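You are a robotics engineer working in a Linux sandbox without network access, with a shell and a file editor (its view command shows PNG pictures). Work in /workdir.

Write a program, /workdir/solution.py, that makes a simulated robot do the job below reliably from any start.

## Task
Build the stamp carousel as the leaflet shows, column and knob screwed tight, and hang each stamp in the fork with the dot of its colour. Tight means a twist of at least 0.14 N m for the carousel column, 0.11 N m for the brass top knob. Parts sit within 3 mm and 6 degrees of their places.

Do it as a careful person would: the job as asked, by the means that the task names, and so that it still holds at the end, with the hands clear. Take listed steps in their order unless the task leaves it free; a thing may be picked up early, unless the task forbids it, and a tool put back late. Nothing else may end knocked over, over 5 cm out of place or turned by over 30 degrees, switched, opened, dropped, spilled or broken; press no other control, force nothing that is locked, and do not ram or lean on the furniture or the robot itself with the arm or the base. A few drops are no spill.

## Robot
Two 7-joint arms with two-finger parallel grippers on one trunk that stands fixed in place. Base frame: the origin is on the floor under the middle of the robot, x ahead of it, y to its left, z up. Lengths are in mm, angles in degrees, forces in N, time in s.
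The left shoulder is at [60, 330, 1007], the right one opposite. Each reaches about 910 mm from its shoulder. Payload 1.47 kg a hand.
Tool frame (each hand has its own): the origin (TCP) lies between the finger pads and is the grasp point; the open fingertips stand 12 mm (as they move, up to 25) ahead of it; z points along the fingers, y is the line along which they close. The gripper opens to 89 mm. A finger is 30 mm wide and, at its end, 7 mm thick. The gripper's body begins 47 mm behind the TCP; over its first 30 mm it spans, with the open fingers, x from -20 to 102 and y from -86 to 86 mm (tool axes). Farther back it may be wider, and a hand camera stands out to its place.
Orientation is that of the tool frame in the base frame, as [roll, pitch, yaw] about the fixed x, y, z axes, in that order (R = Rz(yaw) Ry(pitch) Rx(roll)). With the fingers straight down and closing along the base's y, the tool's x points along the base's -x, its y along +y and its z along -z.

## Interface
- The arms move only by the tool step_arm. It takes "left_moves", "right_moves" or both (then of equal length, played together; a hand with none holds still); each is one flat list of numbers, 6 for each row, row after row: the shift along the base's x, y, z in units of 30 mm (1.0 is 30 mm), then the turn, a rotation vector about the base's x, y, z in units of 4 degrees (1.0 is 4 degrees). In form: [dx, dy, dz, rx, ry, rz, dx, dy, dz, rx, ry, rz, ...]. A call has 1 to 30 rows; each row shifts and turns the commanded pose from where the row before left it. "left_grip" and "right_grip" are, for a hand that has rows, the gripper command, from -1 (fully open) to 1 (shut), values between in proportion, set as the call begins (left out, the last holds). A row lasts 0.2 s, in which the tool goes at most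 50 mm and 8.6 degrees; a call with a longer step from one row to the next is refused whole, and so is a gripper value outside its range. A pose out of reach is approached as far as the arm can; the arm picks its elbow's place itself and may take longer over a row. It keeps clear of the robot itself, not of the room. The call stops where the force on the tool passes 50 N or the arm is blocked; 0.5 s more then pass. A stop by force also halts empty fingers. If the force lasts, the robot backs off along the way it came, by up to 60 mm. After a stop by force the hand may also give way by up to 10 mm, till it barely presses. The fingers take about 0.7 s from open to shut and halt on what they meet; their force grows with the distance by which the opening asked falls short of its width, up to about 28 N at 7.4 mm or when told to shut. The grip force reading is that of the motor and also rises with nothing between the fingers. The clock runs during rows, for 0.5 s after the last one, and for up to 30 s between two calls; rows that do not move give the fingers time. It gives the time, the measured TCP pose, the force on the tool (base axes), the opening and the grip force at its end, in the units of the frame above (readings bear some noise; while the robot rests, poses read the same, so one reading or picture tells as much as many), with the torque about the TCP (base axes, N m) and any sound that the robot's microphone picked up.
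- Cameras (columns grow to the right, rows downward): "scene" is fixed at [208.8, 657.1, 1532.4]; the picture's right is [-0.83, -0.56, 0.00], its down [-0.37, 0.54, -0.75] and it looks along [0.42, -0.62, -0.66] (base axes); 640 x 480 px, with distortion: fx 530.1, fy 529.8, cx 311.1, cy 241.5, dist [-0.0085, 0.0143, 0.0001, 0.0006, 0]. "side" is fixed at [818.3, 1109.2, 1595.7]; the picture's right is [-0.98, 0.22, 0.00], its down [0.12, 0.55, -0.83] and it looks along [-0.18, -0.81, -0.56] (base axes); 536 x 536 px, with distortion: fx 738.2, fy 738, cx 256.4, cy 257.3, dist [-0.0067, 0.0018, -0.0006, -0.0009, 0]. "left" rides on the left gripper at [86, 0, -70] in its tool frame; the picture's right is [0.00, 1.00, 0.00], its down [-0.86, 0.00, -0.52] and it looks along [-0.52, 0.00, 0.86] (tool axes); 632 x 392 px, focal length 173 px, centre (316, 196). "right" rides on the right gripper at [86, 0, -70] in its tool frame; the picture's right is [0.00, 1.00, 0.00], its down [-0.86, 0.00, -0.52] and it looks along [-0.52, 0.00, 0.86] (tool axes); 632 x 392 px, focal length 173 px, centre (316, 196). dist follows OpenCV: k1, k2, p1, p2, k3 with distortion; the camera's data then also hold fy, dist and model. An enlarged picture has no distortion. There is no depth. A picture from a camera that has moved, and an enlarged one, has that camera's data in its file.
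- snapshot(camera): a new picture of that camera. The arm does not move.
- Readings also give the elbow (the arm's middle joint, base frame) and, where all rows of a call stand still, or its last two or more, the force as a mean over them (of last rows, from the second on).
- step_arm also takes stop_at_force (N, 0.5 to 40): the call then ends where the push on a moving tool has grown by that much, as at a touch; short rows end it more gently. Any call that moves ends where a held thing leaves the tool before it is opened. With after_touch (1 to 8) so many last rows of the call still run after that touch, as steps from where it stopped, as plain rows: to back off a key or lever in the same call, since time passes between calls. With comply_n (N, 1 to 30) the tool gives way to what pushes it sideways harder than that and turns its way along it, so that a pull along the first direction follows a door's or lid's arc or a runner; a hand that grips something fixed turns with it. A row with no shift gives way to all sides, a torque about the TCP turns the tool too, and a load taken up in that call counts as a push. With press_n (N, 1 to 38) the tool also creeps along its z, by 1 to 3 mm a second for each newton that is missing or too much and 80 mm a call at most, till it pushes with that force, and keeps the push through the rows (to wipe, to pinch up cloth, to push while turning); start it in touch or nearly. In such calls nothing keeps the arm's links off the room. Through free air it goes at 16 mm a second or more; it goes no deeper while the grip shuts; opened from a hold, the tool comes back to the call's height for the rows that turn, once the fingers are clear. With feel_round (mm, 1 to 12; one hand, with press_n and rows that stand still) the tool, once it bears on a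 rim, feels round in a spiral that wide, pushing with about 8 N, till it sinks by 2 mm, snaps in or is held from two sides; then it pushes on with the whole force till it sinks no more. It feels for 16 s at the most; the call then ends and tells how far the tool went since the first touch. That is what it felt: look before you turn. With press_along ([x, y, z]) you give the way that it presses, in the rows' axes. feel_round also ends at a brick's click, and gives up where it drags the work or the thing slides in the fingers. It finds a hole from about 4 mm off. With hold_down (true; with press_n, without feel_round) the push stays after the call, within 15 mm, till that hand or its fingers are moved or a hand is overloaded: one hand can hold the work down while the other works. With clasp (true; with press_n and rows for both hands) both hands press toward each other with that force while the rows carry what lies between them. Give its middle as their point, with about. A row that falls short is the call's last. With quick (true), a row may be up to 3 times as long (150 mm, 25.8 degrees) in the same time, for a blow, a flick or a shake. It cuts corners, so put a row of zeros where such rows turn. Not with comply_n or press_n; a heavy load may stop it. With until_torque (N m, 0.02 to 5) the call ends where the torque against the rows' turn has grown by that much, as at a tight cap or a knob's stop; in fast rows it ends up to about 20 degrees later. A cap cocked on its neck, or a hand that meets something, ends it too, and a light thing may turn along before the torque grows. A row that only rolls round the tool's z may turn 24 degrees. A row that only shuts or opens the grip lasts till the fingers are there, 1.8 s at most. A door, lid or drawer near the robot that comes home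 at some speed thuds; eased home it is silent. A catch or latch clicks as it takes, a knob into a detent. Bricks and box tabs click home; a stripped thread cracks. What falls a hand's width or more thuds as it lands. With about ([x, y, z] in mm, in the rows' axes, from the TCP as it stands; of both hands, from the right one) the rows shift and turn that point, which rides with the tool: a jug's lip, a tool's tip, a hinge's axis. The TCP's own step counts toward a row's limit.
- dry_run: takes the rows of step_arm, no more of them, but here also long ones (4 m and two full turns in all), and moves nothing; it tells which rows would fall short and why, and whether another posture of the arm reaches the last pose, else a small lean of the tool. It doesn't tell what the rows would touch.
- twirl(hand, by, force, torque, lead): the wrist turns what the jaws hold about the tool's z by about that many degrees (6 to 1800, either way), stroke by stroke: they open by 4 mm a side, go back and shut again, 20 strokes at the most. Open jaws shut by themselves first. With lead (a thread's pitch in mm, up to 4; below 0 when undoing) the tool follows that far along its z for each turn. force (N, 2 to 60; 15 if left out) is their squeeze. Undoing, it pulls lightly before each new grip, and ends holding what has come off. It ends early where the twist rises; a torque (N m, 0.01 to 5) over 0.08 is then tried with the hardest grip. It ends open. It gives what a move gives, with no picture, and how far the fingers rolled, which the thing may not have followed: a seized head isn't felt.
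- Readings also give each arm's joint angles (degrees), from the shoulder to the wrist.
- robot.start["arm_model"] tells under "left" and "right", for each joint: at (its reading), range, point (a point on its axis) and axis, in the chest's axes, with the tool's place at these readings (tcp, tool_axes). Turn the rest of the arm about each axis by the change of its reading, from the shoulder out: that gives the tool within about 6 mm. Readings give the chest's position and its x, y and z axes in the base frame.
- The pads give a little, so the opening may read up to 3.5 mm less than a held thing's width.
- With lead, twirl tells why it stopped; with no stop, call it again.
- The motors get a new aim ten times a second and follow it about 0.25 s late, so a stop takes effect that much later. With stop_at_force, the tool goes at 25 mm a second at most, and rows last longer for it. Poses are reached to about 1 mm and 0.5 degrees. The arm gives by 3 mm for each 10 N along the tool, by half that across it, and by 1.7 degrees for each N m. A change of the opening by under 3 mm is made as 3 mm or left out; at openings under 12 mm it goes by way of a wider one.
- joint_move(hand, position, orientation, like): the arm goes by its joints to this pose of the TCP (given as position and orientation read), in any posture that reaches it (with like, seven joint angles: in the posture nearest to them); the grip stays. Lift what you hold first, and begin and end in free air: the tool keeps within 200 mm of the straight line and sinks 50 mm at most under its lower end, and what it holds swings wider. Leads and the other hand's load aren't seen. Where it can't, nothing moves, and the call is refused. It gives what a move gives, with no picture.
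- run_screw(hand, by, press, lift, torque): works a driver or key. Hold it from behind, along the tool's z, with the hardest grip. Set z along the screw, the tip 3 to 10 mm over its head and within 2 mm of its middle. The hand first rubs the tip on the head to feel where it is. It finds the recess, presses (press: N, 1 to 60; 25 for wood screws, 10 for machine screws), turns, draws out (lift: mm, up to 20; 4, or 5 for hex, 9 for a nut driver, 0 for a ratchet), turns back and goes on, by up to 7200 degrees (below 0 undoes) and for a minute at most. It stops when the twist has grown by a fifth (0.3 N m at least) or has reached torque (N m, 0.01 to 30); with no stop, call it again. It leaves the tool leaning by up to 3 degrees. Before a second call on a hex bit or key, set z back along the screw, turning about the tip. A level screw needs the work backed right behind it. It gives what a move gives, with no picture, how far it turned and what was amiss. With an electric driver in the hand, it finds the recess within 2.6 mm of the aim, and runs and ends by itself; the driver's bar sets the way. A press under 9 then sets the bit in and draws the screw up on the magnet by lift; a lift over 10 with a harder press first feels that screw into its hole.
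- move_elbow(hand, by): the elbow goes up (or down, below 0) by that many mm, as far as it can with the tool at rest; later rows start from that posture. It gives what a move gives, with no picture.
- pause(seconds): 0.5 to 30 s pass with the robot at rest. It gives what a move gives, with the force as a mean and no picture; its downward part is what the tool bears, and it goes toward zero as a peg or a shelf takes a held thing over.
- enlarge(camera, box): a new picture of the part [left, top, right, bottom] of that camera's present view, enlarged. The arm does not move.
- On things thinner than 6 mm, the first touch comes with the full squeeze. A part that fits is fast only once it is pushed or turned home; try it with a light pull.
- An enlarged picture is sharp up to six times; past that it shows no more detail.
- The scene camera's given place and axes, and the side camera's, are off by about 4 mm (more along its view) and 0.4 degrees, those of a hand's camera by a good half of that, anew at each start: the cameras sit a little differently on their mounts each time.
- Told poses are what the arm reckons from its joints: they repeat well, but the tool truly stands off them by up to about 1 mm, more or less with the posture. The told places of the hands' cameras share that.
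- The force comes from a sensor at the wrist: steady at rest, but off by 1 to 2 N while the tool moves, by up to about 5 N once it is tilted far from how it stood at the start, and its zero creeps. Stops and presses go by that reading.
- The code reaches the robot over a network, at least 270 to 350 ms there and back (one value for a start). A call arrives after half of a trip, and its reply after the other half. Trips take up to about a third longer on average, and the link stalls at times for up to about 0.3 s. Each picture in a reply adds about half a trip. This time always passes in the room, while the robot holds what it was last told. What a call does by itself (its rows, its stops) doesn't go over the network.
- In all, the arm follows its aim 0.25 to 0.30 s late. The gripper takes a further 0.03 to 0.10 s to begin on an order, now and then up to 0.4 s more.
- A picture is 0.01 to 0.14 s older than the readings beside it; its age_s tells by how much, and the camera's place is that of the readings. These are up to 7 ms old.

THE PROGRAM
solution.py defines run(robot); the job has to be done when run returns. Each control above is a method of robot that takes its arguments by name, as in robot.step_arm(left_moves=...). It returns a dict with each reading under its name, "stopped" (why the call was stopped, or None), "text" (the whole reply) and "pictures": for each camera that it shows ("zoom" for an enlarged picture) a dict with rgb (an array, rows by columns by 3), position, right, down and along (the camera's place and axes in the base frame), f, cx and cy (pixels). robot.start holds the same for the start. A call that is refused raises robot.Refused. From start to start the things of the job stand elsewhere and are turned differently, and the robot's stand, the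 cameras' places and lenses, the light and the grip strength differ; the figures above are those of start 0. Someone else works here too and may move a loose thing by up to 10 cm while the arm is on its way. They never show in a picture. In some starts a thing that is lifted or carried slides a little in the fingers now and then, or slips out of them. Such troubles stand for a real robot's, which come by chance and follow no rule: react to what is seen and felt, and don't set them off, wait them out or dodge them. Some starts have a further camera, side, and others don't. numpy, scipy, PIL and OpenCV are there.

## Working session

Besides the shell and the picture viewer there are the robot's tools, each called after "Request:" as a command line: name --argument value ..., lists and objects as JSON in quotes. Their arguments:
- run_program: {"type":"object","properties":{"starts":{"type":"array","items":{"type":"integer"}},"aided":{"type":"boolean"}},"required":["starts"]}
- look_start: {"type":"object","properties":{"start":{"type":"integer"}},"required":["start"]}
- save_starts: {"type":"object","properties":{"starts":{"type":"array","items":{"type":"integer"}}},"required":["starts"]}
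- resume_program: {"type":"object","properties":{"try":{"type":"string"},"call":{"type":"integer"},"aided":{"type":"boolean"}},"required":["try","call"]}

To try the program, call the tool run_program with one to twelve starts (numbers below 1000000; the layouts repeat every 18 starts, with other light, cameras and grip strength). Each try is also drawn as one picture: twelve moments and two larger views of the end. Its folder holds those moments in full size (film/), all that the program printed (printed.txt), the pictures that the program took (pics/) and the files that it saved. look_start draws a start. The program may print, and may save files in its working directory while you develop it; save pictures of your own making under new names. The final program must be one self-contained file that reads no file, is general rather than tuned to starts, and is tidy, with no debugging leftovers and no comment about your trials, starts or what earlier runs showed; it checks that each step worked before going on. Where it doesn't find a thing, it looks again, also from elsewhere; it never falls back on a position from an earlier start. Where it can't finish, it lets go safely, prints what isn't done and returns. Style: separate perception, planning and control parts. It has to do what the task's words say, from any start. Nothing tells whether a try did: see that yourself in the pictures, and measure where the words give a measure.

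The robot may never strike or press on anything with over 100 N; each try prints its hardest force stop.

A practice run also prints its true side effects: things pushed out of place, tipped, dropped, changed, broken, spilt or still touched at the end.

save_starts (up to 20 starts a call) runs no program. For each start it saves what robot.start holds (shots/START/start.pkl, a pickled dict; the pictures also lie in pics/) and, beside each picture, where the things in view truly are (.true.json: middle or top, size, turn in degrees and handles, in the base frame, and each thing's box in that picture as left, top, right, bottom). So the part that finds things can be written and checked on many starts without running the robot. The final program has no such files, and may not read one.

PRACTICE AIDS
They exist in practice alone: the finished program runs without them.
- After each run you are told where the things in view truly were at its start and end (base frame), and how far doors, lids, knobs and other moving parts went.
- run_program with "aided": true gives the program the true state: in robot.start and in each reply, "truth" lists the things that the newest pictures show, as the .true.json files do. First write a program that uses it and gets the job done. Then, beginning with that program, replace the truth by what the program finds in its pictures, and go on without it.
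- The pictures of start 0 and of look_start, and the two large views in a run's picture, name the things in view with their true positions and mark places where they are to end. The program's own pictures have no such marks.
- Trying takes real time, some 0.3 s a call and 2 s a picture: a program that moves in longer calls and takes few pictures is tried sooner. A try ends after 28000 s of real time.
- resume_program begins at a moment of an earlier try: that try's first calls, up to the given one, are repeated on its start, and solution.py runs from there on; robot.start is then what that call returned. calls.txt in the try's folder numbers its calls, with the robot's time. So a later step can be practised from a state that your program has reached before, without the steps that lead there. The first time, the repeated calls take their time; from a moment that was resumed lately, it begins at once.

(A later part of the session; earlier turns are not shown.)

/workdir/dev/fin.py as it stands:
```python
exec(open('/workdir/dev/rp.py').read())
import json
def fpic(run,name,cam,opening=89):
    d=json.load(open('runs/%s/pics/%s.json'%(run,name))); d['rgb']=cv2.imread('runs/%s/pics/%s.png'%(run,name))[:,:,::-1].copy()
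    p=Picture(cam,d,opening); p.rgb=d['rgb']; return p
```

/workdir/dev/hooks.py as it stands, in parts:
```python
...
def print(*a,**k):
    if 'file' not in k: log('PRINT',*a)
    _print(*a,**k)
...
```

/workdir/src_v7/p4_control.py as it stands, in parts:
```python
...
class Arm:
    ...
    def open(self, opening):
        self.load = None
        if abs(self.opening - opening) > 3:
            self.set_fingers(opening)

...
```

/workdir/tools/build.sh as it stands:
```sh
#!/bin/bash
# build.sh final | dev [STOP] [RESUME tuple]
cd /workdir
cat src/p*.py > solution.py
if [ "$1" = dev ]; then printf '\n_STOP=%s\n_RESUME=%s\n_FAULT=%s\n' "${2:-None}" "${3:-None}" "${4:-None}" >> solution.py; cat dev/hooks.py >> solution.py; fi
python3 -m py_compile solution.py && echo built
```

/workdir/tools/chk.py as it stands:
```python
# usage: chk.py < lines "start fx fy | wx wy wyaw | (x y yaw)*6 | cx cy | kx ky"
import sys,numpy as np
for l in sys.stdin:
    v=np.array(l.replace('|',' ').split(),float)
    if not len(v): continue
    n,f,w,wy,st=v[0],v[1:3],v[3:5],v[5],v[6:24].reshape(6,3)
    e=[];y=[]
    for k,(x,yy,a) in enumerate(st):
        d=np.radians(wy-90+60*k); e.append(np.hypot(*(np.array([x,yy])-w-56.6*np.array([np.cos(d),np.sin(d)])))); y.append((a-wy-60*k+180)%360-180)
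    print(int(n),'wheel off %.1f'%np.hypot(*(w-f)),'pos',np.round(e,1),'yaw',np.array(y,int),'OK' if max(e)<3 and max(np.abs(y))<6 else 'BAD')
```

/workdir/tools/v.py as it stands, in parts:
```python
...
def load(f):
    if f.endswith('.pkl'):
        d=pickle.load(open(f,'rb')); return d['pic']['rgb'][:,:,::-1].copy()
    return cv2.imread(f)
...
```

View /workdir/runs/022_start99/film.png

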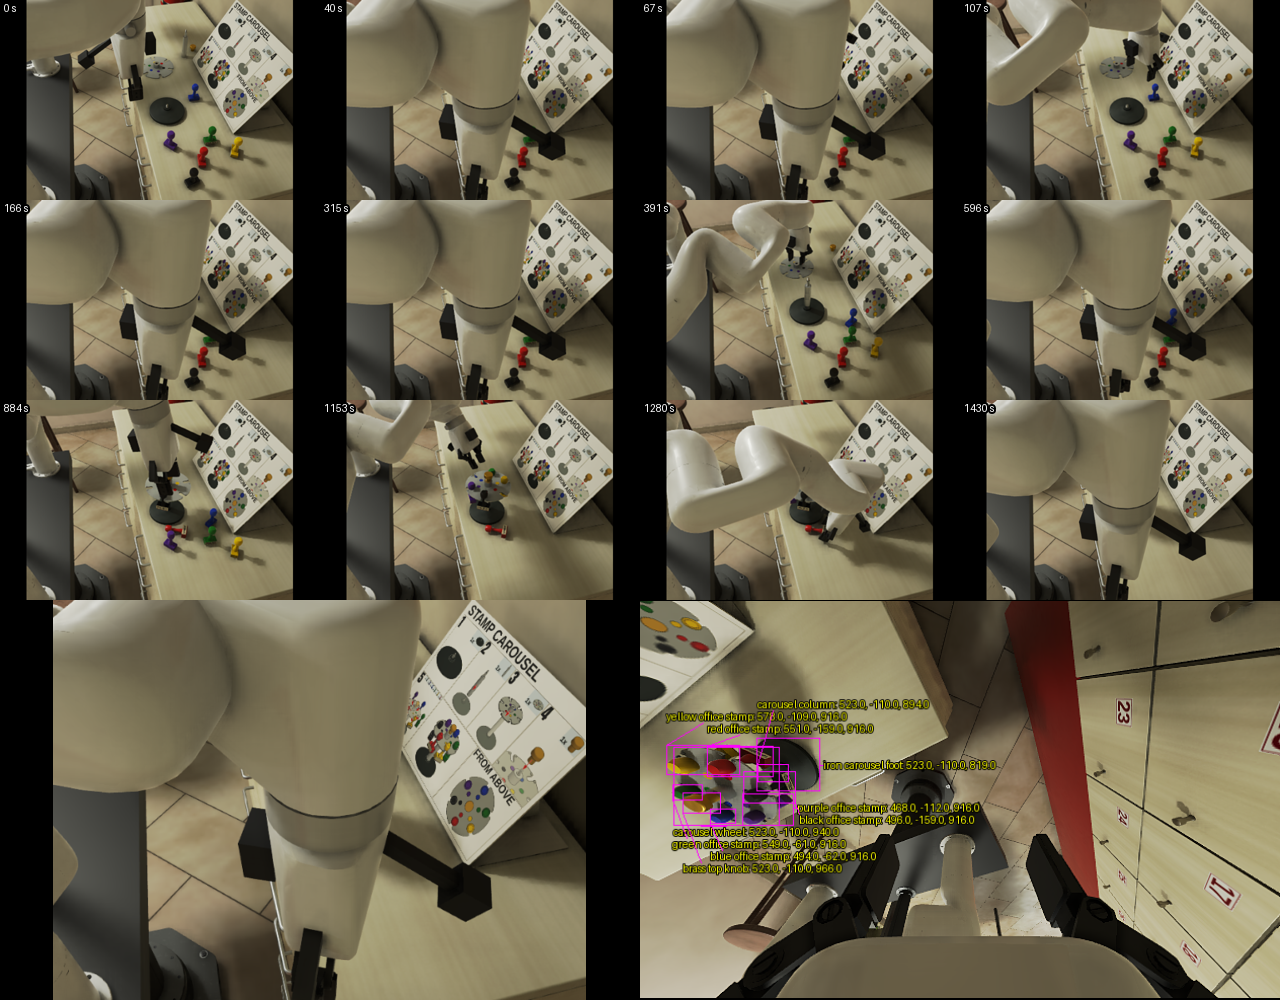

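```bash
cd /workdir; tools/build.sh final; rm -rf src_v7; cp -r src src_v7; python3 - <<'E'
import json,glob,numpy as np
for f in sorted(glob.glob('runs/022_start99/pics/*.json'))[44:140]:
    d=json.load(open(f)); print(f[22:-5],np.round(d['position']).astype(int).tolist(),end='; ')
E
```

```text
built
190_left [781, 302, 950]; 191_zoom [781, 302, 950]; 198_zoom [783, 303, 924]; 201_zoom [583, -172, 1088]; 233_zoom [531, -112, 1083]; 235_zoom [521, -120, 1084]; 237_right [535, -477, 997]; 238_zoom [535, -477, 998]; 244_zoom [534, -480, 975]; 247_zoom [531, -122, 1042]; 259_zoom [524, -104, 1123]; 261_zoom [529, -112, 1123]; 263_zoom [394, -242, 1028]; 266_zoom [684, -420, 1004]; 269_zoom [515, -108, 1083]; 271_zoom [524, -103, 1083]; 274_right [654, -359, 998]; 275_zoom [654, -359, 998]; 281_zoom [654, -357, 975]; 286_zoom [527, -115, 1124]; 288_zoom [526, -105, 1124]; 291_zoom [458, -193, 1119]; 293_zoom [524, -319, 1121]; 299_zoom [514, -111, 1084]; 301_zoom [522, -104, 1084]; 305_right [655, -247, 999]; 306_zoom [655, -247, 999]; 312_zoom [660, -246, 976]; 315_zoom [682, -174, 1042]; 327_zoom [528, -114, 1123]; 329_zoom [525, -105, 1123]; 331_zoom [705, -107, 1028]; 333_zoom [524, -118, 1083]; 335_zoom [515, -114, 1084]; 338_right [616, -357, 997]; 339_zoom [616, -357, 998]; 346_zoom [617, -359, 976]; 348_zoom [616, 48, 1043]; 359_zoom [524, -105, 1123]; 361_zoom [528, -112, 1123]; 364_zoom [583, 62, 1029]; 366_zoom [521, -119, 1083]; 368_zoom [514, -112, 1083]; 372_right [485, -344, 997]; 373_zoom [485, -344, 998]; 379_zoom [487, -345, 975]; 381_zoom [481, -50, 1043]; 391_zoom [523, -105, 1124]; 393_zoom [529, -112, 1123]; 395_zoom [350, -65, 1033]; 399_zoom [515, -109, 1083]; 401_zoom [524, -103, 1083]; 404_right [699, -277, 998]; 405_zoom [699, -277, 998]; 411_zoom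 [698, -279, 975]; 416_zoom [529, -114, 1124]; 418_zoom [525, -106, 1124]; 420_zoom [432, 60, 1121]; 422_zoom [540, -88, 1121]; 426_right [458, 169, 897]; 427_zoom [458, 169, 897]; 433_zoom [458, 170, 864]; 435_zoom [541, 46, 1002]; 445_zoom [392, 101, 1031]; 447_zoom [528, -118, 1083]; 449_zoom [517, -118, 1084]; 452_right [625, -21, 998]; 453_zoom [625, -21, 998]; 459_zoom [628, -23, 976]; 462_zoom [470, 61, 1042]; 473_zoom [525, -105, 1123]; 475_zoom [529, -112, 1123]; 478_zoom [434, 41, 1037]; 481_right [652, -270, 921]; 482_zoom [652, -270, 921]; 489_zoom [651, -271, 890]; 491_zoom [690, -272, 889]; 499_zoom [491, -262, 1121]; 502_zoom [479, -444, 1121]; 506_right [447, -412, 906]; 507_zoom [447, -412, 906]; 513_zoom [448, -411, 874]; 516_zoom [570, -344, 998]; 524_zoom [488, -469, 1030]; 527_zoom [528, -117, 1084]; 529_zoom [517, -118, 1084]; 531_right [660, -272, 998]; 532_zoom [660, -272, 998]; 538_zoom [662, -271, 976]; 540_zoom [573, -110, 1043]; 551_zoom [525, -105, 1123]; 553_zoom [529, -112, 1122]; 557_zoom [628, -261, 1029]; 
```

Request:
run_program --starts '[102,103,104,105,106,107,108,109,110,111,112,113]'

```text
start 102: the program ran to its end; ended at 1223 s after 440 calls; force stops 0; side effects: none; picture: runs/023_start102/film.png
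truly, at the start (base frame, mm): iron carousel foot middle [537.0, -24.0, 819.0], turned 79.0 degrees; carousel wheel middle [510.0, 283.0, 811.0], turned -143.0 degrees; red office stamp middle [672.0, -211.0, 837.0], turned 78.0 degrees; yellow office stamp middle [538.0, 122.0, 837.0], turned -37.0 degrees; green office stamp middle [503.0, -244.0, 837.0], turned -156.0 degrees; blue office stamp middle [648.0, -75.0, 837.0], turned 93.0 degrees; purple office stamp middle [611.0, -147.0, 837.0], turned 147.0 degrees; black office stamp middle [498.0, -162.0, 837.0], turned -68.0 degrees; carousel column middle [701.0, 349.0, 869.0], turned -31.0 degrees; brass top knob middle [663.0, 242.0, 813.0], turned -155.0 degrees; stamp carousel leaflet middle [824.0, 70.0, 933.0], turned -90.0 degrees
truly, at the end (base frame, mm): iron carousel foot middle [537.0, -23.0, 819.0], turned 79.0 degrees; carousel wheel middle [536.0, -23.0, 940.0], turned 145.0 degrees; red office stamp middle [569.0, 23.0, 916.0], turned 146.0 degrees; yellow office stamp middle [513.0, 30.0, 916.0], turned -156.0 degrees; green office stamp middle [479.0, -17.0, 916.0], turned -97.0 degrees; blue office stamp middle [504.0, -68.0, 916.0], turned -38.0 degrees; purple office stamp middle [560.0, -73.0, 916.0], turned 27.0 degrees; black office stamp middle [592.0, -27.0, 916.0], turned 86.0 degrees; carousel column middle [537.0, -23.0, 894.0], turned -58.0 degrees; brass top knob middle [537.0, -23.0, 965.0], turned -129.0 degrees
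truly, parts that move: top tissue drawer slides from 0 (shut) to 336 (open) mm: 0 at the start, 0 to 0 on the way, 0 at the end; third tissue drawer slides from 0 (shut) to 336 (open) mm: 0 at the start, 0 to 0 on the way, 0 at the end; top card drawer slides from 0 (shut) to 336 (open) mm: 0 at the start, 0 to 0 on the way, 0 at the end; third card drawer slides from 0 (shut) to 336 (open) mm: 0 at the start, 0 to 0 on the way, 0 at the end
Trouble: the green stamp does not hang right
The carousel is built.

start 103: the program ran to its end; ended at 1149 s after 398 calls; force stops 0; side effects: none; picture: runs/023_start103/film.png
truly, at the start (base frame, mm): iron carousel foot middle [622.0, 132.0, 819.0], turned 83.0 degrees; carousel wheel middle [557.0, 358.0, 811.0], turned -157.0 degrees; red office stamp middle [642.0, -281.0, 837.0], turned -118.0 degrees; yellow office stamp middle [676.0, -28.0, 837.0], turned 90.0 degrees; green office stamp middle [655.0, -165.0, 837.0], turned -105.0 degrees; blue office stamp middle [520.0, -109.0, 837.0], turned 48.0 degrees; purple office stamp middle [596.0, -69.0, 837.0], turned -172.0 degrees; black office stamp middle [862.0, -207.0, 837.0], turned 95.0 degrees; carousel column middle [695.0, 301.0, 869.0], turned 9.0 degrees; brass top knob middle [748.0, 393.0, 813.0], turned 144.0 degrees
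truly, at the end (base frame, mm): iron carousel foot middle [622.0, 132.0, 819.0], turned 83.0 degrees; carousel wheel middle [622.0, 132.0, 940.0], turned 20.0 degrees; red office stamp middle [641.0, 80.0, 916.0], turned 21.0 degrees; yellow office stamp middle [677.0, 122.0, 916.0], turned 81.0 degrees; green office stamp middle [660.0, 175.0, 916.0], turned 140.0 degrees; blue office stamp middle [604.0, 185.0, 916.0], turned -161.0 degrees; purple office stamp middle [568.0, 142.0, 916.0], turned -101.0 degrees; black office stamp middle [586.0, 90.0, 916.0], turned -38.0 degrees; carousel column middle [622.0, 132.0, 894.0], turned -2.0 degrees; brass top knob middle [622.0, 132.0, 966.0], turned 132.0 degrees
truly, parts that move: top tissue drawer slides from 0 (shut) to 336 (open) mm: 0 at the start, 0 to 0 on the way, 0 at the end; top card drawer slides from 0 (shut) to 336 (open) mm: 0 at the start, 0 to 0 on the way, 0 at the end; third card drawer slides from 0 (shut) to 336 (open) mm: 0 at the start, 0 to 0 on the way, 0 at the end; third tissue drawer slides from 0 (shut) to 336 (open) mm: 0 at the start, 0 to 0 on the way, 0 at the end
The carousel is built.

start 104: the program ran to its end; ended at 1524 s after 595 calls; force stops 0; side effects: none; picture: runs/023_start104/film.png
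truly, at the start (base frame, mm): iron carousel foot middle [623.0, -37.0, 819.0], turned 50.0 degrees; carousel wheel middle [576.0, 217.0, 811.0], turned -20.0 degrees; red office stamp middle [579.0, -173.0, 837.0], turned -168.0 degrees; yellow office stamp middle [580.0, -275.0, 837.0], turned -42.0 degrees; green office stamp middle [656.0, -320.0, 837.0], turned 68.0 degrees; blue office stamp middle [519.0, -164.0, 837.0], turned -39.0 degrees; purple office stamp middle [704.0, -167.0, 837.0], turned 64.0 degrees; black office stamp middle [684.0, -245.0, 837.0], turned 80.0 degrees; carousel column middle [736.0, 179.0, 869.0], turned -29.0 degrees; brass top knob middle [812.0, 247.0, 813.0], turned -9.0 degrees
truly, at the end (base frame, mm): iron carousel foot middle [623.0, -37.0, 819.0], turned 50.0 degrees; carousel wheel middle [622.0, -37.0, 940.0], turned -57.0 degrees; red office stamp middle [575.0, -67.0, 916.0], turned -57.0 degrees; yellow office stamp middle [625.0, -93.0, 916.0], turned 2.0 degrees; green office stamp middle [673.0, -62.0, 916.0], turned 62.0 degrees; blue office stamp middle [670.0, -7.0, 916.0], turned 122.0 degrees; purple office stamp middle [619.0, 20.0, 916.0], turned -174.0 degrees; black office stamp middle [572.0, -11.0, 916.0], turned -116.0 degrees; carousel column middle [623.0, -37.0, 894.0], turned -51.0 degrees; brass top knob middle [623.0, -37.0, 966.0], turned -8.0 degrees
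truly, parts that move: top tissue drawer slides from 0 (shut) to 336 (open) mm: 0 at the start, 0 to 0 on the way, 0 at the end; top card drawer slides from 0 (shut) to 336 (open) mm: 0 at the start, 0 to 0 on the way, 0 at the end; third card drawer slides from 0 (shut) to 336 (open) mm: 0 at the start, 0 to 0 on the way, 0 at the end; third tissue drawer slides from 0 (shut) to 336 (open) mm: 0 at the start, 0 to 0 on the way, 0 at the end
Trouble: the red stamp does not hang right
The carousel is built.

start 105: the program ran to its end; ended at 1151 s after 427 calls; force stops 0; side effects: none; picture: runs/023_start105/film.png
truly, at the start (base frame, mm): iron carousel foot middle [636.0, 35.0, 819.0], turned -118.0 degrees; carousel wheel middle [600.0, 239.0, 811.0], turned -102.0 degrees; red office stamp middle [697.0, -302.0, 837.0], turned 118.0 degrees; yellow office stamp middle [612.0, -160.0, 837.0], turned 122.0 degrees; green office stamp middle [797.0, -360.0, 837.0], turned 129.0 degrees; blue office stamp middle [688.0, -137.0, 837.0], turned 114.0 degrees; purple office stamp middle [623.0, -296.0, 837.0], turned -150.0 degrees; black office stamp middle [511.0, -245.0, 837.0], turned 74.0 degrees; carousel column middle [731.0, 237.0, 869.0], turned -12.0 degrees; brass top knob middle [735.0, 178.0, 813.0], turned 115.0 degrees
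truly, at the end (base frame, mm): iron carousel foot middle [636.0, 35.0, 819.0], turned -118.0 degrees; carousel wheel middle [636.0, 35.0, 940.0], turned -39.0 degrees; red office stamp middle [601.0, -8.0, 916.0], turned -40.0 degrees; yellow office stamp middle [655.0, -17.0, 916.0], turned 20.0 degrees; green office stamp middle [691.0, 27.0, 916.0], turned 83.0 degrees; blue office stamp middle [672.0, 80.0, 916.0], turned 142.0 degrees; purple office stamp middle [617.0, 87.0, 916.0], turned -159.0 degrees; black office stamp middle [581.0, 44.0, 916.0], turned -100.0 degrees; carousel column middle [636.0, 35.0, 894.0], turned -21.0 degrees; brass top knob middle [636.0, 35.0, 966.0], turned 57.0 degrees
truly, parts that move: top card drawer slides from 0 (shut) to 336 (open) mm: 0 at the start, 0 to 0 on the way, 0 at the end; top tissue drawer slides from 0 (shut) to 336 (open) mm: 0 at the start, 0 to 0 on the way, 0 at the end; third tissue drawer slides from 0 (shut) to 336 (open) mm: 0 at the start, 0 to 0 on the way, 0 at the end; third card drawer slides from 0 (shut) to 336 (open) mm: 0 at the start, 0 to 0 on the way, 0 at the end
The carousel is built.

start 106: the program ran to its end; ended at 1221 s after 446 calls; force stops 0; side effects: none; picture: runs/023_start106/film.png
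truly, at the start (base frame, mm): iron carousel foot middle [632.0, -96.0, 819.0], turned -90.0 degrees; carousel wheel middle [554.0, 178.0, 811.0], turned 53.0 degrees; red office stamp middle [470.0, -305.0, 837.0], turned -179.0 degrees; yellow office stamp middle [517.0, -123.0, 837.0], turned -60.0 degrees; green office stamp middle [599.0, 29.0, 837.0], turned -132.0 degrees; blue office stamp middle [693.0, -325.0, 837.0], turned 100.0 degrees; purple office stamp middle [566.0, -251.0, 837.0], turned 100.0 degrees; black office stamp middle [575.0, -365.0, 837.0], turned -17.0 degrees; carousel column middle [730.0, 196.0, 869.0], turned -11.0 degrees; brass top knob middle [489.0, -64.0, 813.0], turned -94.0 degrees; top tissue drawer middle [598.0, -175.0, 666.0], slid to 0.0 (shut 0.0, open 336.0)
truly, at the end (base frame, mm): iron carousel foot middle [632.0, -96.0, 819.0], turned -90.0 degrees; carousel wheel middle [632.0, -96.0, 940.0], turned 97.0 degrees; red office stamp middle [689.0, -88.0, 916.0], turned 100.0 degrees; yellow office stamp middle [653.0, -44.0, 916.0], turned 159.0 degrees; green office stamp middle [598.0, -52.0, 916.0], turned -143.0 degrees; blue office stamp middle [577.0, -102.0, 916.0], turned -81.0 degrees; purple office stamp middle [610.0, -147.0, 916.0], turned -24.0 degrees; black office stamp middle [666.0, -140.0, 916.0], turned 37.0 degrees; carousel column middle [632.0, -96.0, 894.0], turned -83.0 degrees; brass top knob middle [632.0, -96.0, 966.0], turned 161.0 degrees
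truly, parts that move: top tissue drawer slides from 0 (shut) to 336 (open) mm: 0 at the start, 0 to 0 on the way, 0 at the end; top card drawer slides from 0 (shut) to 336 (open) mm: 0 at the start, 0 to 0 on the way, 0 at the end; third tissue drawer slides from 0 (shut) to 336 (open) mm: 0 at the start, 0 to 0 on the way, 0 at the end
The carousel is built.

start 107: the program ran to its end; ended at 1322 s after 468 calls; force stops 0; side effects: none; picture: runs/023_start107/film.png
truly, at the start (base frame, mm): iron carousel foot middle [660.0, 102.0, 819.0], turned -95.0 degrees; carousel wheel middle [595.0, 364.0, 811.0], turned -50.0 degrees; red office stamp middle [523.0, -99.0, 837.0], turned -32.0 degrees; yellow office stamp middle [635.0, -80.0, 837.0], turned -180.0 degrees; green office stamp middle [633.0, -167.0, 837.0], turned 99.0 degrees; blue office stamp middle [543.0, 39.0, 837.0], turned 62.0 degrees; purple office stamp middle [670.0, -254.0, 837.0], turned 163.0 degrees; black office stamp middle [560.0, -49.0, 837.0], turned -5.0 degrees; carousel column middle [742.0, 352.0, 869.0], turned -19.0 degrees; brass top knob middle [690.0, -28.0, 813.0], turned -148.0 degrees
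truly, at the end (base frame, mm): iron carousel foot middle [660.0, 102.0, 819.0], turned -95.0 degrees; carousel wheel middle [660.0, 102.0, 940.0], turned -75.0 degrees; red office stamp middle [606.0, 88.0, 916.0], turned -76.0 degrees; yellow office stamp middle [645.0, 49.0, 916.0], turned -13.0 degrees; green office stamp middle [699.0, 62.0, 916.0], turned 44.0 degrees; blue office stamp middle [715.0, 118.0, 916.0], turned 107.0 degrees; purple office stamp middle [674.0, 158.0, 916.0], turned 167.0 degrees; black office stamp middle [621.0, 142.0, 916.0], turned -135.0 degrees; carousel column middle [660.0, 102.0, 894.0], turned -30.0 degrees; brass top knob middle [660.0, 102.0, 966.0], turned 175.0 degrees
truly, parts that move: top tissue drawer slides from 0 (shut) to 336 (open) mm: 0 at the start, 0 to 0 on the way, 0 at the end; top card drawer slides from 0 (shut) to 336 (open) mm: 0 at the start, 0 to 0 on the way, 0 at the end; third tissue drawer slides from 0 (shut) to 336 (open) mm: 0 at the start, 0 to 0 on the way, 0 at the end; third card drawer slides from 0 (shut) to 336 (open) mm: 0 at the start, 0 to 0 on the way, 0 at the end
The carousel is built.

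start 108: the program ran to its end; ended at 1172 s after 397 calls; force stops 0; side effects: none; picture: runs/023_start108/film.png
truly, at the start (base frame, mm): iron carousel foot middle [675.0, 92.0, 819.0], turned 159.0 degrees; carousel wheel middle [571.0, 346.0, 811.0], turned -111.0 degrees; red office stamp middle [589.0, -125.0, 837.0], turned -68.0 degrees; yellow office stamp middle [521.0, 45.0, 837.0], turned 61.0 degrees; green office stamp middle [586.0, -257.0, 837.0], turned 92.0 degrees; blue office stamp middle [708.0, -124.0, 837.0], turned -100.0 degrees; purple office stamp middle [733.0, -284.0, 837.0], turned 148.0 degrees; black office stamp middle [790.0, -194.0, 837.0], turned -102.0 degrees; carousel column middle [729.0, 321.0, 869.0], turned 5.0 degrees; brass top knob middle [761.0, 393.0, 813.0], turned 35.0 degrees
truly, at the end (base frame, mm): iron carousel foot middle [675.0, 92.0, 819.0], turned 159.0 degrees; carousel wheel middle [675.0, 92.0, 940.0], turned -74.0 degrees; red office stamp middle [621.0, 75.0, 916.0], turned -74.0 degrees; yellow office stamp middle [662.0, 38.0, 916.0], turned -14.0 degrees; green office stamp middle [715.0, 54.0, 916.0], turned 49.0 degrees; blue office stamp middle [728.0, 108.0, 916.0], turned 110.0 degrees; purple office stamp middle [687.0, 146.0, 916.0], turned 167.0 degrees; black office stamp middle [634.0, 130.0, 916.0], turned -135.0 degrees; carousel column middle [675.0, 92.0, 894.0], turned -4.0 degrees; brass top knob middle [675.0, 92.0, 966.0], turned 25.0 degrees
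truly, parts that move: top tissue drawer slides from 0 (shut) to 336 (open) mm: 0 at the start, 0 to 0 on the way, 0 at the end; third tissue drawer slides from 0 (shut) to 336 (open) mm: 0 at the start, 0 to 0 on the way, 0 at the end; top card drawer slides from 0 (shut) to 336 (open) mm: 0 at the start, 0 to 0 on the way, 0 at the end; third card drawer slides from 0 (shut) to 336 (open) mm: 0 at the start, 0 to 0 on the way, 0 at the end
The carousel is built.

start 109: the program ran to its end; ended at 1230 s after 454 calls; force stops 0; side effects: none; picture: runs/023_start109/film.png
truly, at the start (base frame, mm): iron carousel foot middle [564.0, 144.0, 819.0], turned 4.0 degrees; carousel wheel middle [544.0, 399.0, 811.0], turned 3.0 degrees; red office stamp middle [717.0, -266.0, 837.0], turned -61.0 degrees; yellow office stamp middle [586.0, -14.0, 837.0], turned -32.0 degrees; green office stamp middle [654.0, -170.0, 837.0], turned 91.0 degrees; blue office stamp middle [509.0, -265.0, 837.0], turned -53.0 degrees; purple office stamp middle [565.0, -79.0, 837.0], turned -97.0 degrees; black office stamp middle [475.0, -63.0, 837.0], turned -99.0 degrees; carousel column middle [700.0, 287.0, 869.0], turned -37.0 degrees; brass top knob middle [465.0, 159.0, 813.0], turned -12.0 degrees
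truly, at the end (base frame, mm): iron carousel foot middle [564.0, 144.0, 819.0], turned 4.0 degrees; carousel wheel middle [565.0, 144.0, 940.0], turned 0.0 degrees; red office stamp middle [564.0, 89.0, 916.0], turned -1.0 degrees; yellow office stamp middle [614.0, 117.0, 916.0], turned 63.0 degrees; green office stamp middle [614.0, 174.0, 916.0], turned 122.0 degrees; blue office stamp middle [564.0, 201.0, 916.0], turned -178.0 degrees; purple office stamp middle [516.0, 172.0, 916.0], turned -120.0 degrees; black office stamp middle [517.0, 116.0, 916.0], turned -61.0 degrees; carousel column middle [564.0, 144.0, 894.0], turned -64.0 degrees; brass top knob middle [564.0, 144.0, 966.0], turned -46.0 degrees
truly, parts that move: top tissue drawer slides from 0 (shut) to 336 (open) mm: 0 at the start, 0 to 0 on the way, 0 at the end; top card drawer slides from 0 (shut) to 336 (open) mm: 0 at the start, 0 to 0 on the way, 0 at the end; third tissue drawer slides from 0 (shut) to 336 (open) mm: 0 at the start, 0 to 0 on the way, 0 at the end; third card drawer slides from 0 (shut) to 336 (open) mm: 0 at the start, 0 to 0 on the way, 0 at the end
Trouble: the purple stamp does not hang right
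The carousel is built.

start 110: the program ran to its end; ended at 1192 s after 433 calls; force stops 0; side effects: none; picture: runs/023_start110/film.png
truly, at the start (base frame, mm): iron carousel foot middle [675.0, -134.0, 819.0], turned 20.0 degrees; carousel wheel middle [645.0, 46.0, 811.0], turned -97.0 degrees; red office stamp middle [700.0, -414.0, 837.0], turned 88.0 degrees; yellow office stamp middle [656.0, -276.0, 837.0], turned 103.0 degrees; green office stamp middle [728.0, -305.0, 837.0], turned 15.0 degrees; blue office stamp middle [556.0, -230.0, 837.0], turned 102.0 degrees; purple office stamp middle [609.0, -394.0, 837.0], turned -97.0 degrees; black office stamp middle [762.0, -408.0, 837.0], turned 86.0 degrees; carousel column middle [765.0, 55.0, 869.0], turned -32.0 degrees; brass top knob middle [695.0, 166.0, 813.0], turned -161.0 degrees
truly, at the end (base frame, mm): iron carousel foot middle [675.0, -135.0, 819.0], turned 20.0 degrees; carousel wheel middle [675.0, -134.0, 940.0], turned -44.0 degrees; red office stamp middle [637.0, -174.0, 916.0], turned -44.0 degrees; yellow office stamp middle [689.0, -188.0, 916.0], turned 15.0 degrees; green office stamp middle [729.0, -147.0, 916.0], turned 78.0 degrees; blue office stamp middle [714.0, -93.0, 916.0], turned 138.0 degrees; purple office stamp middle [659.0, -80.0, 916.0], turned -162.0 degrees; black office stamp middle [621.0, -121.0, 916.0], turned -103.0 degrees; carousel column middle [675.0, -135.0, 894.0], turned -83.0 degrees; brass top knob middle [675.0, -135.0, 966.0], turned 156.0 degrees
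truly, parts that move: top tissue drawer slides from 0 (shut) to 336 (open) mm: 0 at the start, 0 to 0 on the way, 0 at the end; top card drawer slides from 0 (shut) to 336 (open) mm: 0 at the start, 0 to 0 on the way, 0 at the end; third tissue drawer slides from 0 (shut) to 336 (open) mm: 0 at the start, 0 to 0 on the way, 0 at the end; third card drawer slides from 0 (shut) to 336 (open) mm: 0 at the start, 0 to 0 on the way, 0 at the end
Trouble: the yellow stamp does not hang right
The carousel is built.

start 111: the program ran to its end; ended at 1118 s after 384 calls; force stops 0; side effects: none; picture: runs/023_start111/film.png
truly, at the start (base frame, mm): iron carousel foot middle [635.0, 9.0, 819.0], turned -103.0 degrees; carousel wheel middle [521.0, 196.0, 811.0], turned -94.0 degrees; red office stamp middle [501.0, -100.0, 837.0], turned 30.0 degrees; yellow office stamp middle [552.0, -230.0, 837.0], turned -14.0 degrees; green office stamp middle [647.0, -271.0, 837.0], turned -20.0 degrees; blue office stamp middle [740.0, -239.0, 837.0], turned 115.0 degrees; purple office stamp middle [469.0, 45.0, 837.0], turned 125.0 degrees; black office stamp middle [639.0, -119.0, 837.0], turned -118.0 degrees; carousel column middle [675.0, 300.0, 869.0], turned 31.0 degrees; brass top knob middle [579.0, 311.0, 813.0], turned -70.0 degrees
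truly, at the end (base frame, mm): iron carousel foot middle [636.0, 10.0, 819.0], turned -106.0 degrees; carousel wheel middle [636.0, 11.0, 940.0], turned -75.0 degrees; red office stamp middle [582.0, -3.0, 916.0], turned -75.0 degrees; yellow office stamp middle [622.0, -43.0, 916.0], turned -12.0 degrees; green office stamp middle [676.0, -28.0, 916.0], turned 48.0 degrees; blue office stamp middle [691.0, 26.0, 916.0], turned 107.0 degrees; purple office stamp middle [650.0, 66.0, 916.0], turned 165.0 degrees; black office stamp middle [597.0, 51.0, 916.0], turned -134.0 degrees; carousel column middle [636.0, 10.0, 894.0], turned -1.0 degrees; brass top knob middle [636.0, 10.0, 966.0], turned -97.0 degrees
truly, parts that move: top tissue drawer slides from 0 (shut) to 336 (open) mm: 0 at the start, 0 to 0 on the way, 0 at the end; third tissue drawer slides from 0 (shut) to 336 (open) mm: 0 at the start, 0 to 0 on the way, 0 at the end; top card drawer slides from 0 (shut) to 336 (open) mm: 0 at the start, 0 to 0 on the way, 0 at the end; third card drawer slides from 0 (shut) to 336 (open) mm: 0 at the start, 0 to 0 on the way, 0 at the end
The carousel is built.

start 112: the program ran to its end; ended at 1745 s after 584 calls; force stops 0; side effects: none; picture: runs/023_start112/film.png
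truly, at the start (base frame, mm): iron carousel foot middle [518.0, 159.0, 819.0], turned 121.0 degrees; carousel wheel middle [470.0, 353.0, 811.0], turned -1.0 degrees; red office stamp middle [568.0, -129.0, 837.0], turned 140.0 degrees; yellow office stamp middle [626.0, -33.0, 837.0], turned -90.0 degrees; green office stamp middle [436.0, -83.0, 837.0], turned -120.0 degrees; blue office stamp middle [725.0, -192.0, 837.0], turned -54.0 degrees; purple office stamp middle [421.0, -213.0, 837.0], turned 175.0 degrees; black office stamp middle [393.0, 113.0, 837.0], turned 106.0 degrees; carousel column middle [729.0, 373.0, 869.0], turned -27.0 degrees; brass top knob middle [624.0, 286.0, 813.0], turned -22.0 degrees
truly, at the end (base frame, mm): iron carousel foot middle [518.0, 159.0, 819.0], turned 121.0 degrees; carousel wheel middle [518.0, 159.0, 940.0], turned 61.0 degrees; red office stamp middle [568.0, 132.0, 916.0], turned 61.0 degrees; yellow office stamp middle [565.0, 187.0, 916.0], turned 120.0 degrees; green office stamp middle [518.0, 214.0, 916.0], turned -179.0 degrees; blue office stamp middle [469.0, 186.0, 916.0], turned -119.0 degrees; purple office stamp middle [471.0, 131.0, 916.0], turned -59.0 degrees; black office stamp middle [614.0, 92.0, 812.0], turned -108.0 degrees; carousel column middle [518.0, 159.0, 894.0], turned -147.0 degrees; brass top knob middle [518.0, 159.0, 965.0], turned 21.0 degrees
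truly, parts that move: top tissue drawer slides from 0 (shut) to 336 (open) mm: 0 at the start, 0 to 0 on the way, 0 at the end; top card drawer slides from 0 (shut) to 336 (open) mm: 0 at the start, 0 to 0 on the way, 0 at the end; third card drawer slides from 0 (shut) to 336 (open) mm: 0 at the start, 0 to 0 on the way, 0 at the end; third tissue drawer slides from 0 (shut) to 336 (open) mm: 0 at the start, 0 to 0 on the way, 0 at the end
Trouble: the black stamp slipped out of the fingers
Trouble: the black stamp was not found
Trouble: the black stamp was not found
Trouble: the fallen black stamp can't be stood up
Trouble: the fallen black stamp can't be stood up
Trouble: the fallen black stamp can't be stood up
Trouble: the fallen black stamp can't be stood up
Trouble: the fallen black stamp can't be stood up
Trouble: the fallen black stamp can't be stood up
Trouble: the fallen black stamp can't be stood up
Trouble: the fallen black stamp can't be stood up
Trouble: the fallen black stamp can't be stood up
Not done: hang the black stamp

start 113: the program ran to its end; ended at 1116 s after 394 calls; force stops 0; side effects: none; picture: runs/023_start113/film.png
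truly, at the start (base frame, mm): iron carousel foot middle [621.0, -10.0, 819.0], turned -95.0 degrees; carousel wheel middle [578.0, 172.0, 811.0], turned 89.0 degrees; red office stamp middle [561.0, -188.0, 837.0], turned 28.0 degrees; yellow office stamp middle [652.0, -177.0, 837.0], turned -145.0 degrees; green office stamp middle [632.0, -342.0, 837.0], turned -3.0 degrees; blue office stamp middle [468.0, 69.0, 837.0], turned 102.0 degrees; purple office stamp middle [523.0, -245.0, 837.0], turned 137.0 degrees; black office stamp middle [539.0, -313.0, 837.0], turned 58.0 degrees; carousel column middle [683.0, 173.0, 869.0], turned -14.0 degrees; brass top knob middle [801.0, 284.0, 813.0], turned 83.0 degrees
truly, at the end (base frame, mm): iron carousel foot middle [621.0, -11.0, 819.0], turned -95.0 degrees; carousel wheel middle [621.0, -10.0, 940.0], turned 78.0 degrees; red office stamp middle [677.0, -22.0, 916.0], turned 81.0 degrees; yellow office stamp middle [659.0, 32.0, 916.0], turned 140.0 degrees; green office stamp middle [603.0, 43.0, 916.0], turned -161.0 degrees; blue office stamp middle [567.0, 2.0, 916.0], turned -103.0 degrees; purple office stamp middle [584.0, -52.0, 916.0], turned -43.0 degrees; black office stamp middle [639.0, -63.0, 916.0], turned 19.0 degrees; carousel column middle [621.0, -11.0, 894.0], turned 8.0 degrees; brass top knob middle [621.0, -11.0, 966.0], turned 55.0 degrees
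truly, parts that move: top tissue drawer slides from 0 (shut) to 336 (open) mm: 0 at the start, 0 to 0 on the way, 0 at the end; third tissue drawer slides from 0 (shut) to 336 (open) mm: 0 at the start, 0 to 0 on the way, 0 at the end; top card drawer slides from 0 (shut) to 336 (open) mm: 0 at the start, 0 to 0 on the way, 0 at the end; third card drawer slides from 0 (shut) to 336 (open) mm: 0 at the start, 0 to 0 on the way, 0 at the end
The carousel is built.
```

```bash
cd /workdir; python3 tools/chk.py <<'E'
102 537 -23 536 -23 145 569 23 146 513 30 -156 479 -17 -97 504 -68 -38 560 -73 27 592 -27 86
103 622 132 622 132 20 641 80 21 677 122 81 660 175 140 604 185 -161 568 142 -101 586 90 -38
104 623 -37 622 -37 -57 575 -67 -57 625 -93 2 673 -62 62 670 -7 122 619 20 -174 572 -11 -116
105 636 35 636 35 -39 601 -8 -40 655 -17 20 691 27 83 672 80 142 617 87 -159 581 44 -100
106 632 -96 632 -96 97 689 -88 100 653 -44 159 598 -52 -143 577 -102 -81 610 -147 -24 666 -140 37
107 660 102 660 102 -75 606 88 -76 645 49 -13 699 62 44 715 118 107 674 158 167 621 142 -135
108 675 92 675 92 -74 621 75 -74 662 38 -14 715 54 49 728 108 110 687 146 167 634 130 -135
109 564 144 565 144 0 564 89 -1 614 117 63 614 174 122 564 201 -178 516 172 -120 517 116 -61
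110 675 -135 675 -134 -44 637 -174 -44 689 -188 15 729 -147 78 714 -93 138 659 -80 -162 621 -121 -103
111 636 10 636 11 -75 582 -3 -75 622 -43 -12 676 -28 48 691 26 107 650 66 165 597 51 -134
113 621 -11 621 -10 78 677 -22 81 659 32 140 603 43 -161 567 2 -103 584 -52 -43 639 -63 19
E
```

```text
102 wheel off 1.0 pos [0.6 1.9 1.2 1.4 1.3 1. ] yaw [ 1 -1 -2 -3  2  1] OK
103 wheel off 0.0 pos [1.2 0.8 1.7 1.4 1.7 1.4] yaw [ 1  1  0 -1 -1  2] OK
104 wheel off 1.0 pos [1.  0.5 0.9 1.  0.5 0.5] yaw [ 0 -1 -1 -1  3  1] OK
105 wheel off 0.0 pos [1.2 1.5 1.2 1.1 1.5 0.9] yaw [-1 -1  2  1  0 -1] OK
106 wheel off 0.0 pos [1.4 1.1 1.2 1.5 1.1 1.2] yaw [ 3  2  0  2 -1  0] OK
107 wheel off 0.0 pos [0.9 1.7 1.  1.4 1.5 1. ] yaw [-1  2 -1  2  2  0] OK
108 wheel off 0.0 pos [1.5 1.2 1.5 1.5 1.9 1.3] yaw [ 0  0  3  4  1 -1] OK
109 wheel off 1.0 pos [1.9 1.3 1.7 1.1 0.3 1.1] yaw [-1  3  2  2  0 -1] OK
110 wheel off 1.0 pos [1.5 1.7 1.2 0.4 0.6 1.2] yaw [ 0 -1  2  2  2  1] OK
111 wheel off 1.0 pos [0.9 0.9 1.  0.5 0.7 1. ] yaw [0 3 3 2 0 1] OK
113 wheel off 1.0 pos [0.7 0.1 1.  1.4 0.9 1. ] yaw [ 3  2  1 -1 -1  1] OK
```

View /workdir/runs/023_start112/film.png

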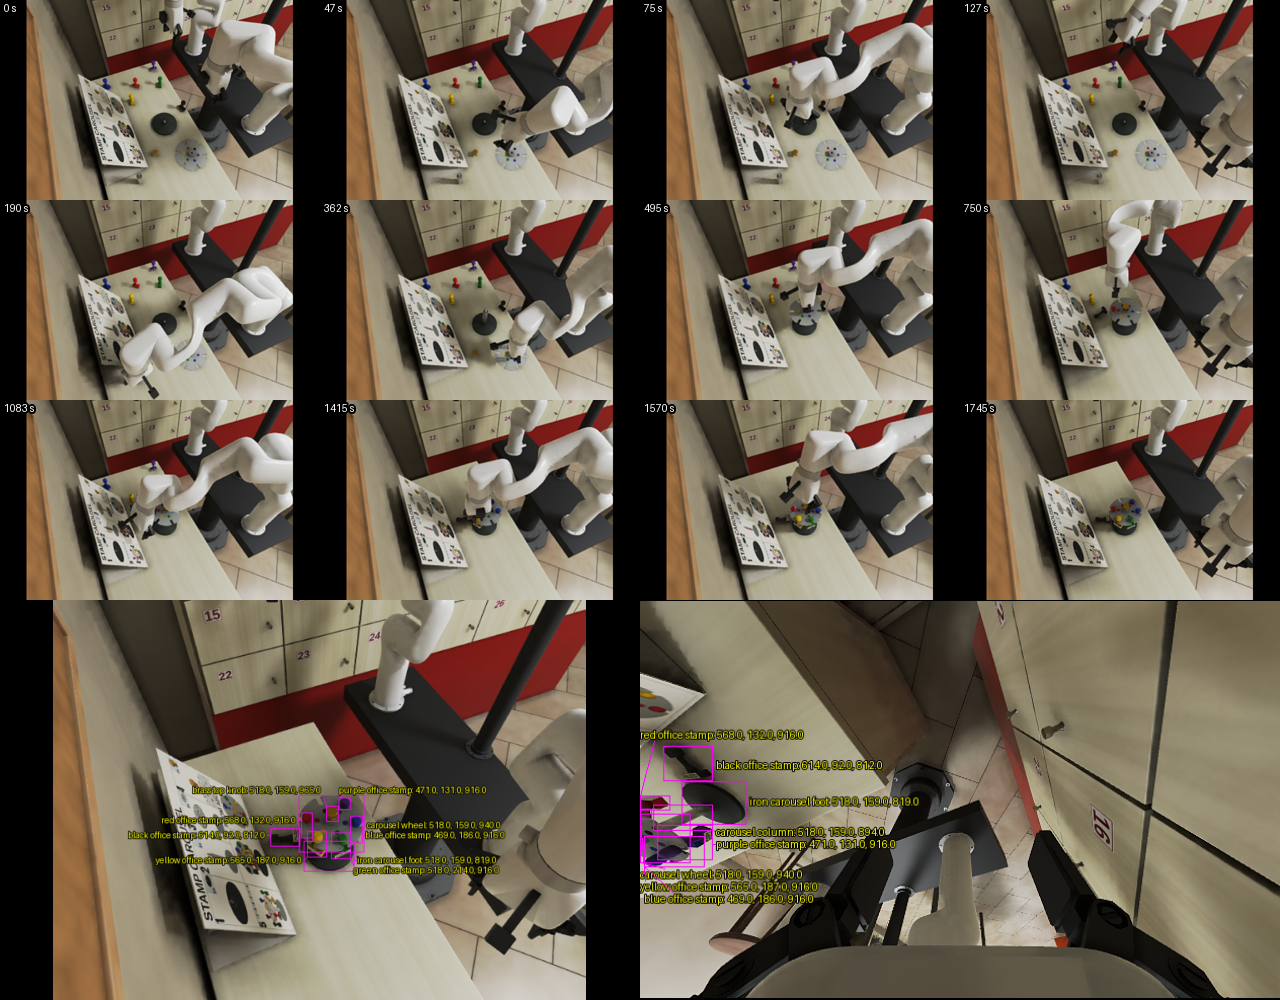

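```bash
cd /workdir; cp solution.py src_v7/solution_final.txt; cat dev/t25.py | head -30; echo ----; cat dev/t27.py | head -40; echo ---; sed -n 153,185p dev/hooks.py
```

```text
__name__='x'
exec(open('dev/t4.py').read())
ims=[]
for i in map(int,sys.argv[1:]):
    rng=np.random.default_rng(i); S=scene_for(i,rng); t0=time.time(); out='%d:'%i; Q={h:np.array(PARKED[h],float) for h in PARKED}; cur=[None]; worst=[99]; slow=[0]
    im=np.full((400,640,3),255,np.uint8); PX=lambda p:(int(320-p[1]*0.7),int(400-(p[0]-330)*0.7))
    col=dict(red=(0,0,255),yellow=(0,200,220),green=(0,160,0),blue=(255,0,0),purple=(200,0,160),black=(0,0,0),brass=(0,120,180),steel=(150,150,150),any=(190,190,190))
    for p in S.parts[1:]: cv2.circle(im,PX(p.place),int(p.radius*.7),col[p.paint],1)
    cv2.line(im,PX(carry(S.leaflet.pose,(0,-210,0))),PX(carry(S.leaflet.pose,(0,210,0))),(0,0,0),2)
    def go(h,q,o,load=None):
        global out
        if cur[0] not in(None,h): c=cur[0]; cur[0]=None; go(c,np.array(PARKED[c],float),45)
        cur[0]=h; t=time.time(); r=(plan_low_route if load else plan_route)(S,h,Q[h],q,o,load); Q[h]=r[-1]; worst[0]=min(worst[0],clearance(S,h,r,o,load).min())
        if load:
            slow[0]=max(slow[0],time.time()-t); c=carry(tool_frame(r)@load[1],load[0].corners); b=c[...,2].min(1)-800; L=measure(r,1,np.inf)
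            out+='(%d|%d)'%(L[-1],(np.diff(L)*(b[1:]>45)).sum())
            for k in range(len(r)): cv2.circle(im,PX(c[k].mean(0)),int(1+b[k]/35),col[load[0].paint],-1 if b[k]<45 else 1)
    def do(p,tc,aside=False):
        global out
        out+=' '+p.name[:3]
        for _ in range(4):
            bias=np.zeros((2,len(LEANS),24))+np.array([h!=cur[0] for h in SHOULDERS])[:,None,None]
            pl=plan_transfer(S,p,tc,bias,aside and S.foot); g=pl.grasp; h=pl.hand; out+='%s%s%d'%('' if pl.is_final else '*',h[0].upper(),round(tool_pose(inverse(g))[4]))
            q=holding_pose(p,p.pose,g); go(h,raised(q,hover_for(p)),opening_for(p)); Q[h]=raised(unwound(h,q),23); p.pose=None; q=holding_pose(p,pl.target,g)
            go(h,shifted(q,entry_shift(S,pl.target)) if pl.is_final and p in S.stamps else within_reach(h,[raised(q,(57 if p is S.wheel else 38) if pl.is_final else 23)])[0],p.width,(p,g))
            tg=pl.target
            if pl.is_final and p in S.stamps:
                t=(plan_wheel_turn(S,h,raised(q,10),p,[o for o in S.stamps if o is not p and not o.mounted]) if [o for o in S.stamps if o is not p and not o.mounted] else 0); out+='t%d'%t; q=swung(S,q,t)[-1]; S.wheel.pose=S.wheel.pose@frame(yaw=t); tg=S.seat(p)
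                for o in S.stamps:
                    if o.mounted: o.pose=S.seat(o)
----
# parts lying near the built carousel: can they be righted / dragged?
__name__='x'; exec(open('dev/t4.py').read())
doubt=lambda shape=None: np.zeros(shape) if shape else 0.0
for i in map(int,sys.argv[1:]):
    rng=np.random.default_rng(i); S=scene_for(i,rng); out=[]
    S.loading_side=plan_loading_side(S)
    for p in (S.column,S.wheel,S.knob): p.pose=S.seat(p); p.mounted=True
    S.forks={c:60.0*k for k,c in enumerate(COLOURS)}; S.wheel.pose=S.wheel.pose@frame(yaw=S.loading_side)
    for p in S.stamps[3:]: p.pose=S.seat(p); p.mounted=True
    for trial in range(3):
        p=S.stamps[0]; keep=p.pose
        while 1:
            st=[UPRIGHT,*p.falls][rng.integers(3)]; pl=S.foot.spot+rng.uniform(75,150)*heading(S.loading_side+rng.uniform(-70,70)); p.pose=frame(pl,rng.uniform(-180,180))@st
            pts=carry(p.pose,p.skin)
            if min(s.distance(carry(inverse(o.pose),pts)).min() for o in S.placed([p]) for s in o.bulk)>1: break
        seq='%d'%i; t0=time.time()
        for k in range(6):
            d=p.spot-S.foot.spot; seq+=' [r%d lean%d]'%(np.linalg.norm(d),round(lean_of(p.pose)))
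            try:
                if p.is_fallen: T=plan_righting(S,p,doubt)
                else: T=plan_transfer(S,p,np.where(SPINS==0,0,np.inf),np.zeros((2,len(LEANS),24)))
            except Crowded:
                seq+=' STUCK'; break
            if T.is_final: seq+=' final'; break
            p.pose=T.target
            if lean_of(p.pose)<5: p.pose=frame(p.spot,yaw_of(p.pose)); continue
            p.pose=frame(p.spot,np.degrees(np.arctan2(p.pose[1,2],p.pose[0,2])))@p.stance()
        print(seq,'%.1fs'%(time.time()-t0),flush=True); p.pose=keep
---
# ---- fault injection: open the fingers once, where the load first is so near the foot's axis ----
if _FAULT:
    _play=Arm.play
    def _p(s,poses,*a,**k):
        F=_S.setdefault('faults',None)
        if F is None:
            rng=np.random.default_rng(int(abs(s.robot.start['left_position'][0]*10+s.robot.start['right_position'][1]*1000)))
            F=_S['faults']={n:float(rng.uniform(*v)) for n,v in _FAULT[int(rng.integers(len(_FAULT)))].items()}; _print('FAULTS',{n:round(v) for n,v in F.items()})
        n=s.load and s.load[0].name.split()[0]
        if n in F and len(poses)>1 and lean_of(s.tool@s.load[1])<30:
            d=np.linalg.norm((tool_frame(poses)@s.load[1])[:,:2,3]-_S['job'].scene.foot.place[:2],axis=1); hit=np.flatnonzero(d<F[n])
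            if len(hit) and d[0]>F[n]-3:
                del F[n]; _play(s,poses[:hit[0]+1],*a,**k); log('INJECT',n,'r %.0f'%d[hit[0]],'h %.0f'%((s.tool@s.load[1])[2,3]-TABLE))
                if n=='column' and (s.tool@s.load[1])[2,3]<TABLE+30:
                    q=s.q; ld=s.load; s.load=None; s.set_fingers(s.opening+8); _play(s,[raised(q,8)]); s.set_fingers(0)
                    if s.opening<15: _play(s,[np.r_[q[:2],q[2]+40,q[3:]]]); log('by pin')
                    s.load=ld; s.check_load()
                s.set_fingers(s.opening+14); s.call('pause',seconds=1.0); s.set_fingers(0); s.check_load()
        return _play(s,poses,*a,**k)
    Arm.play=_p
```

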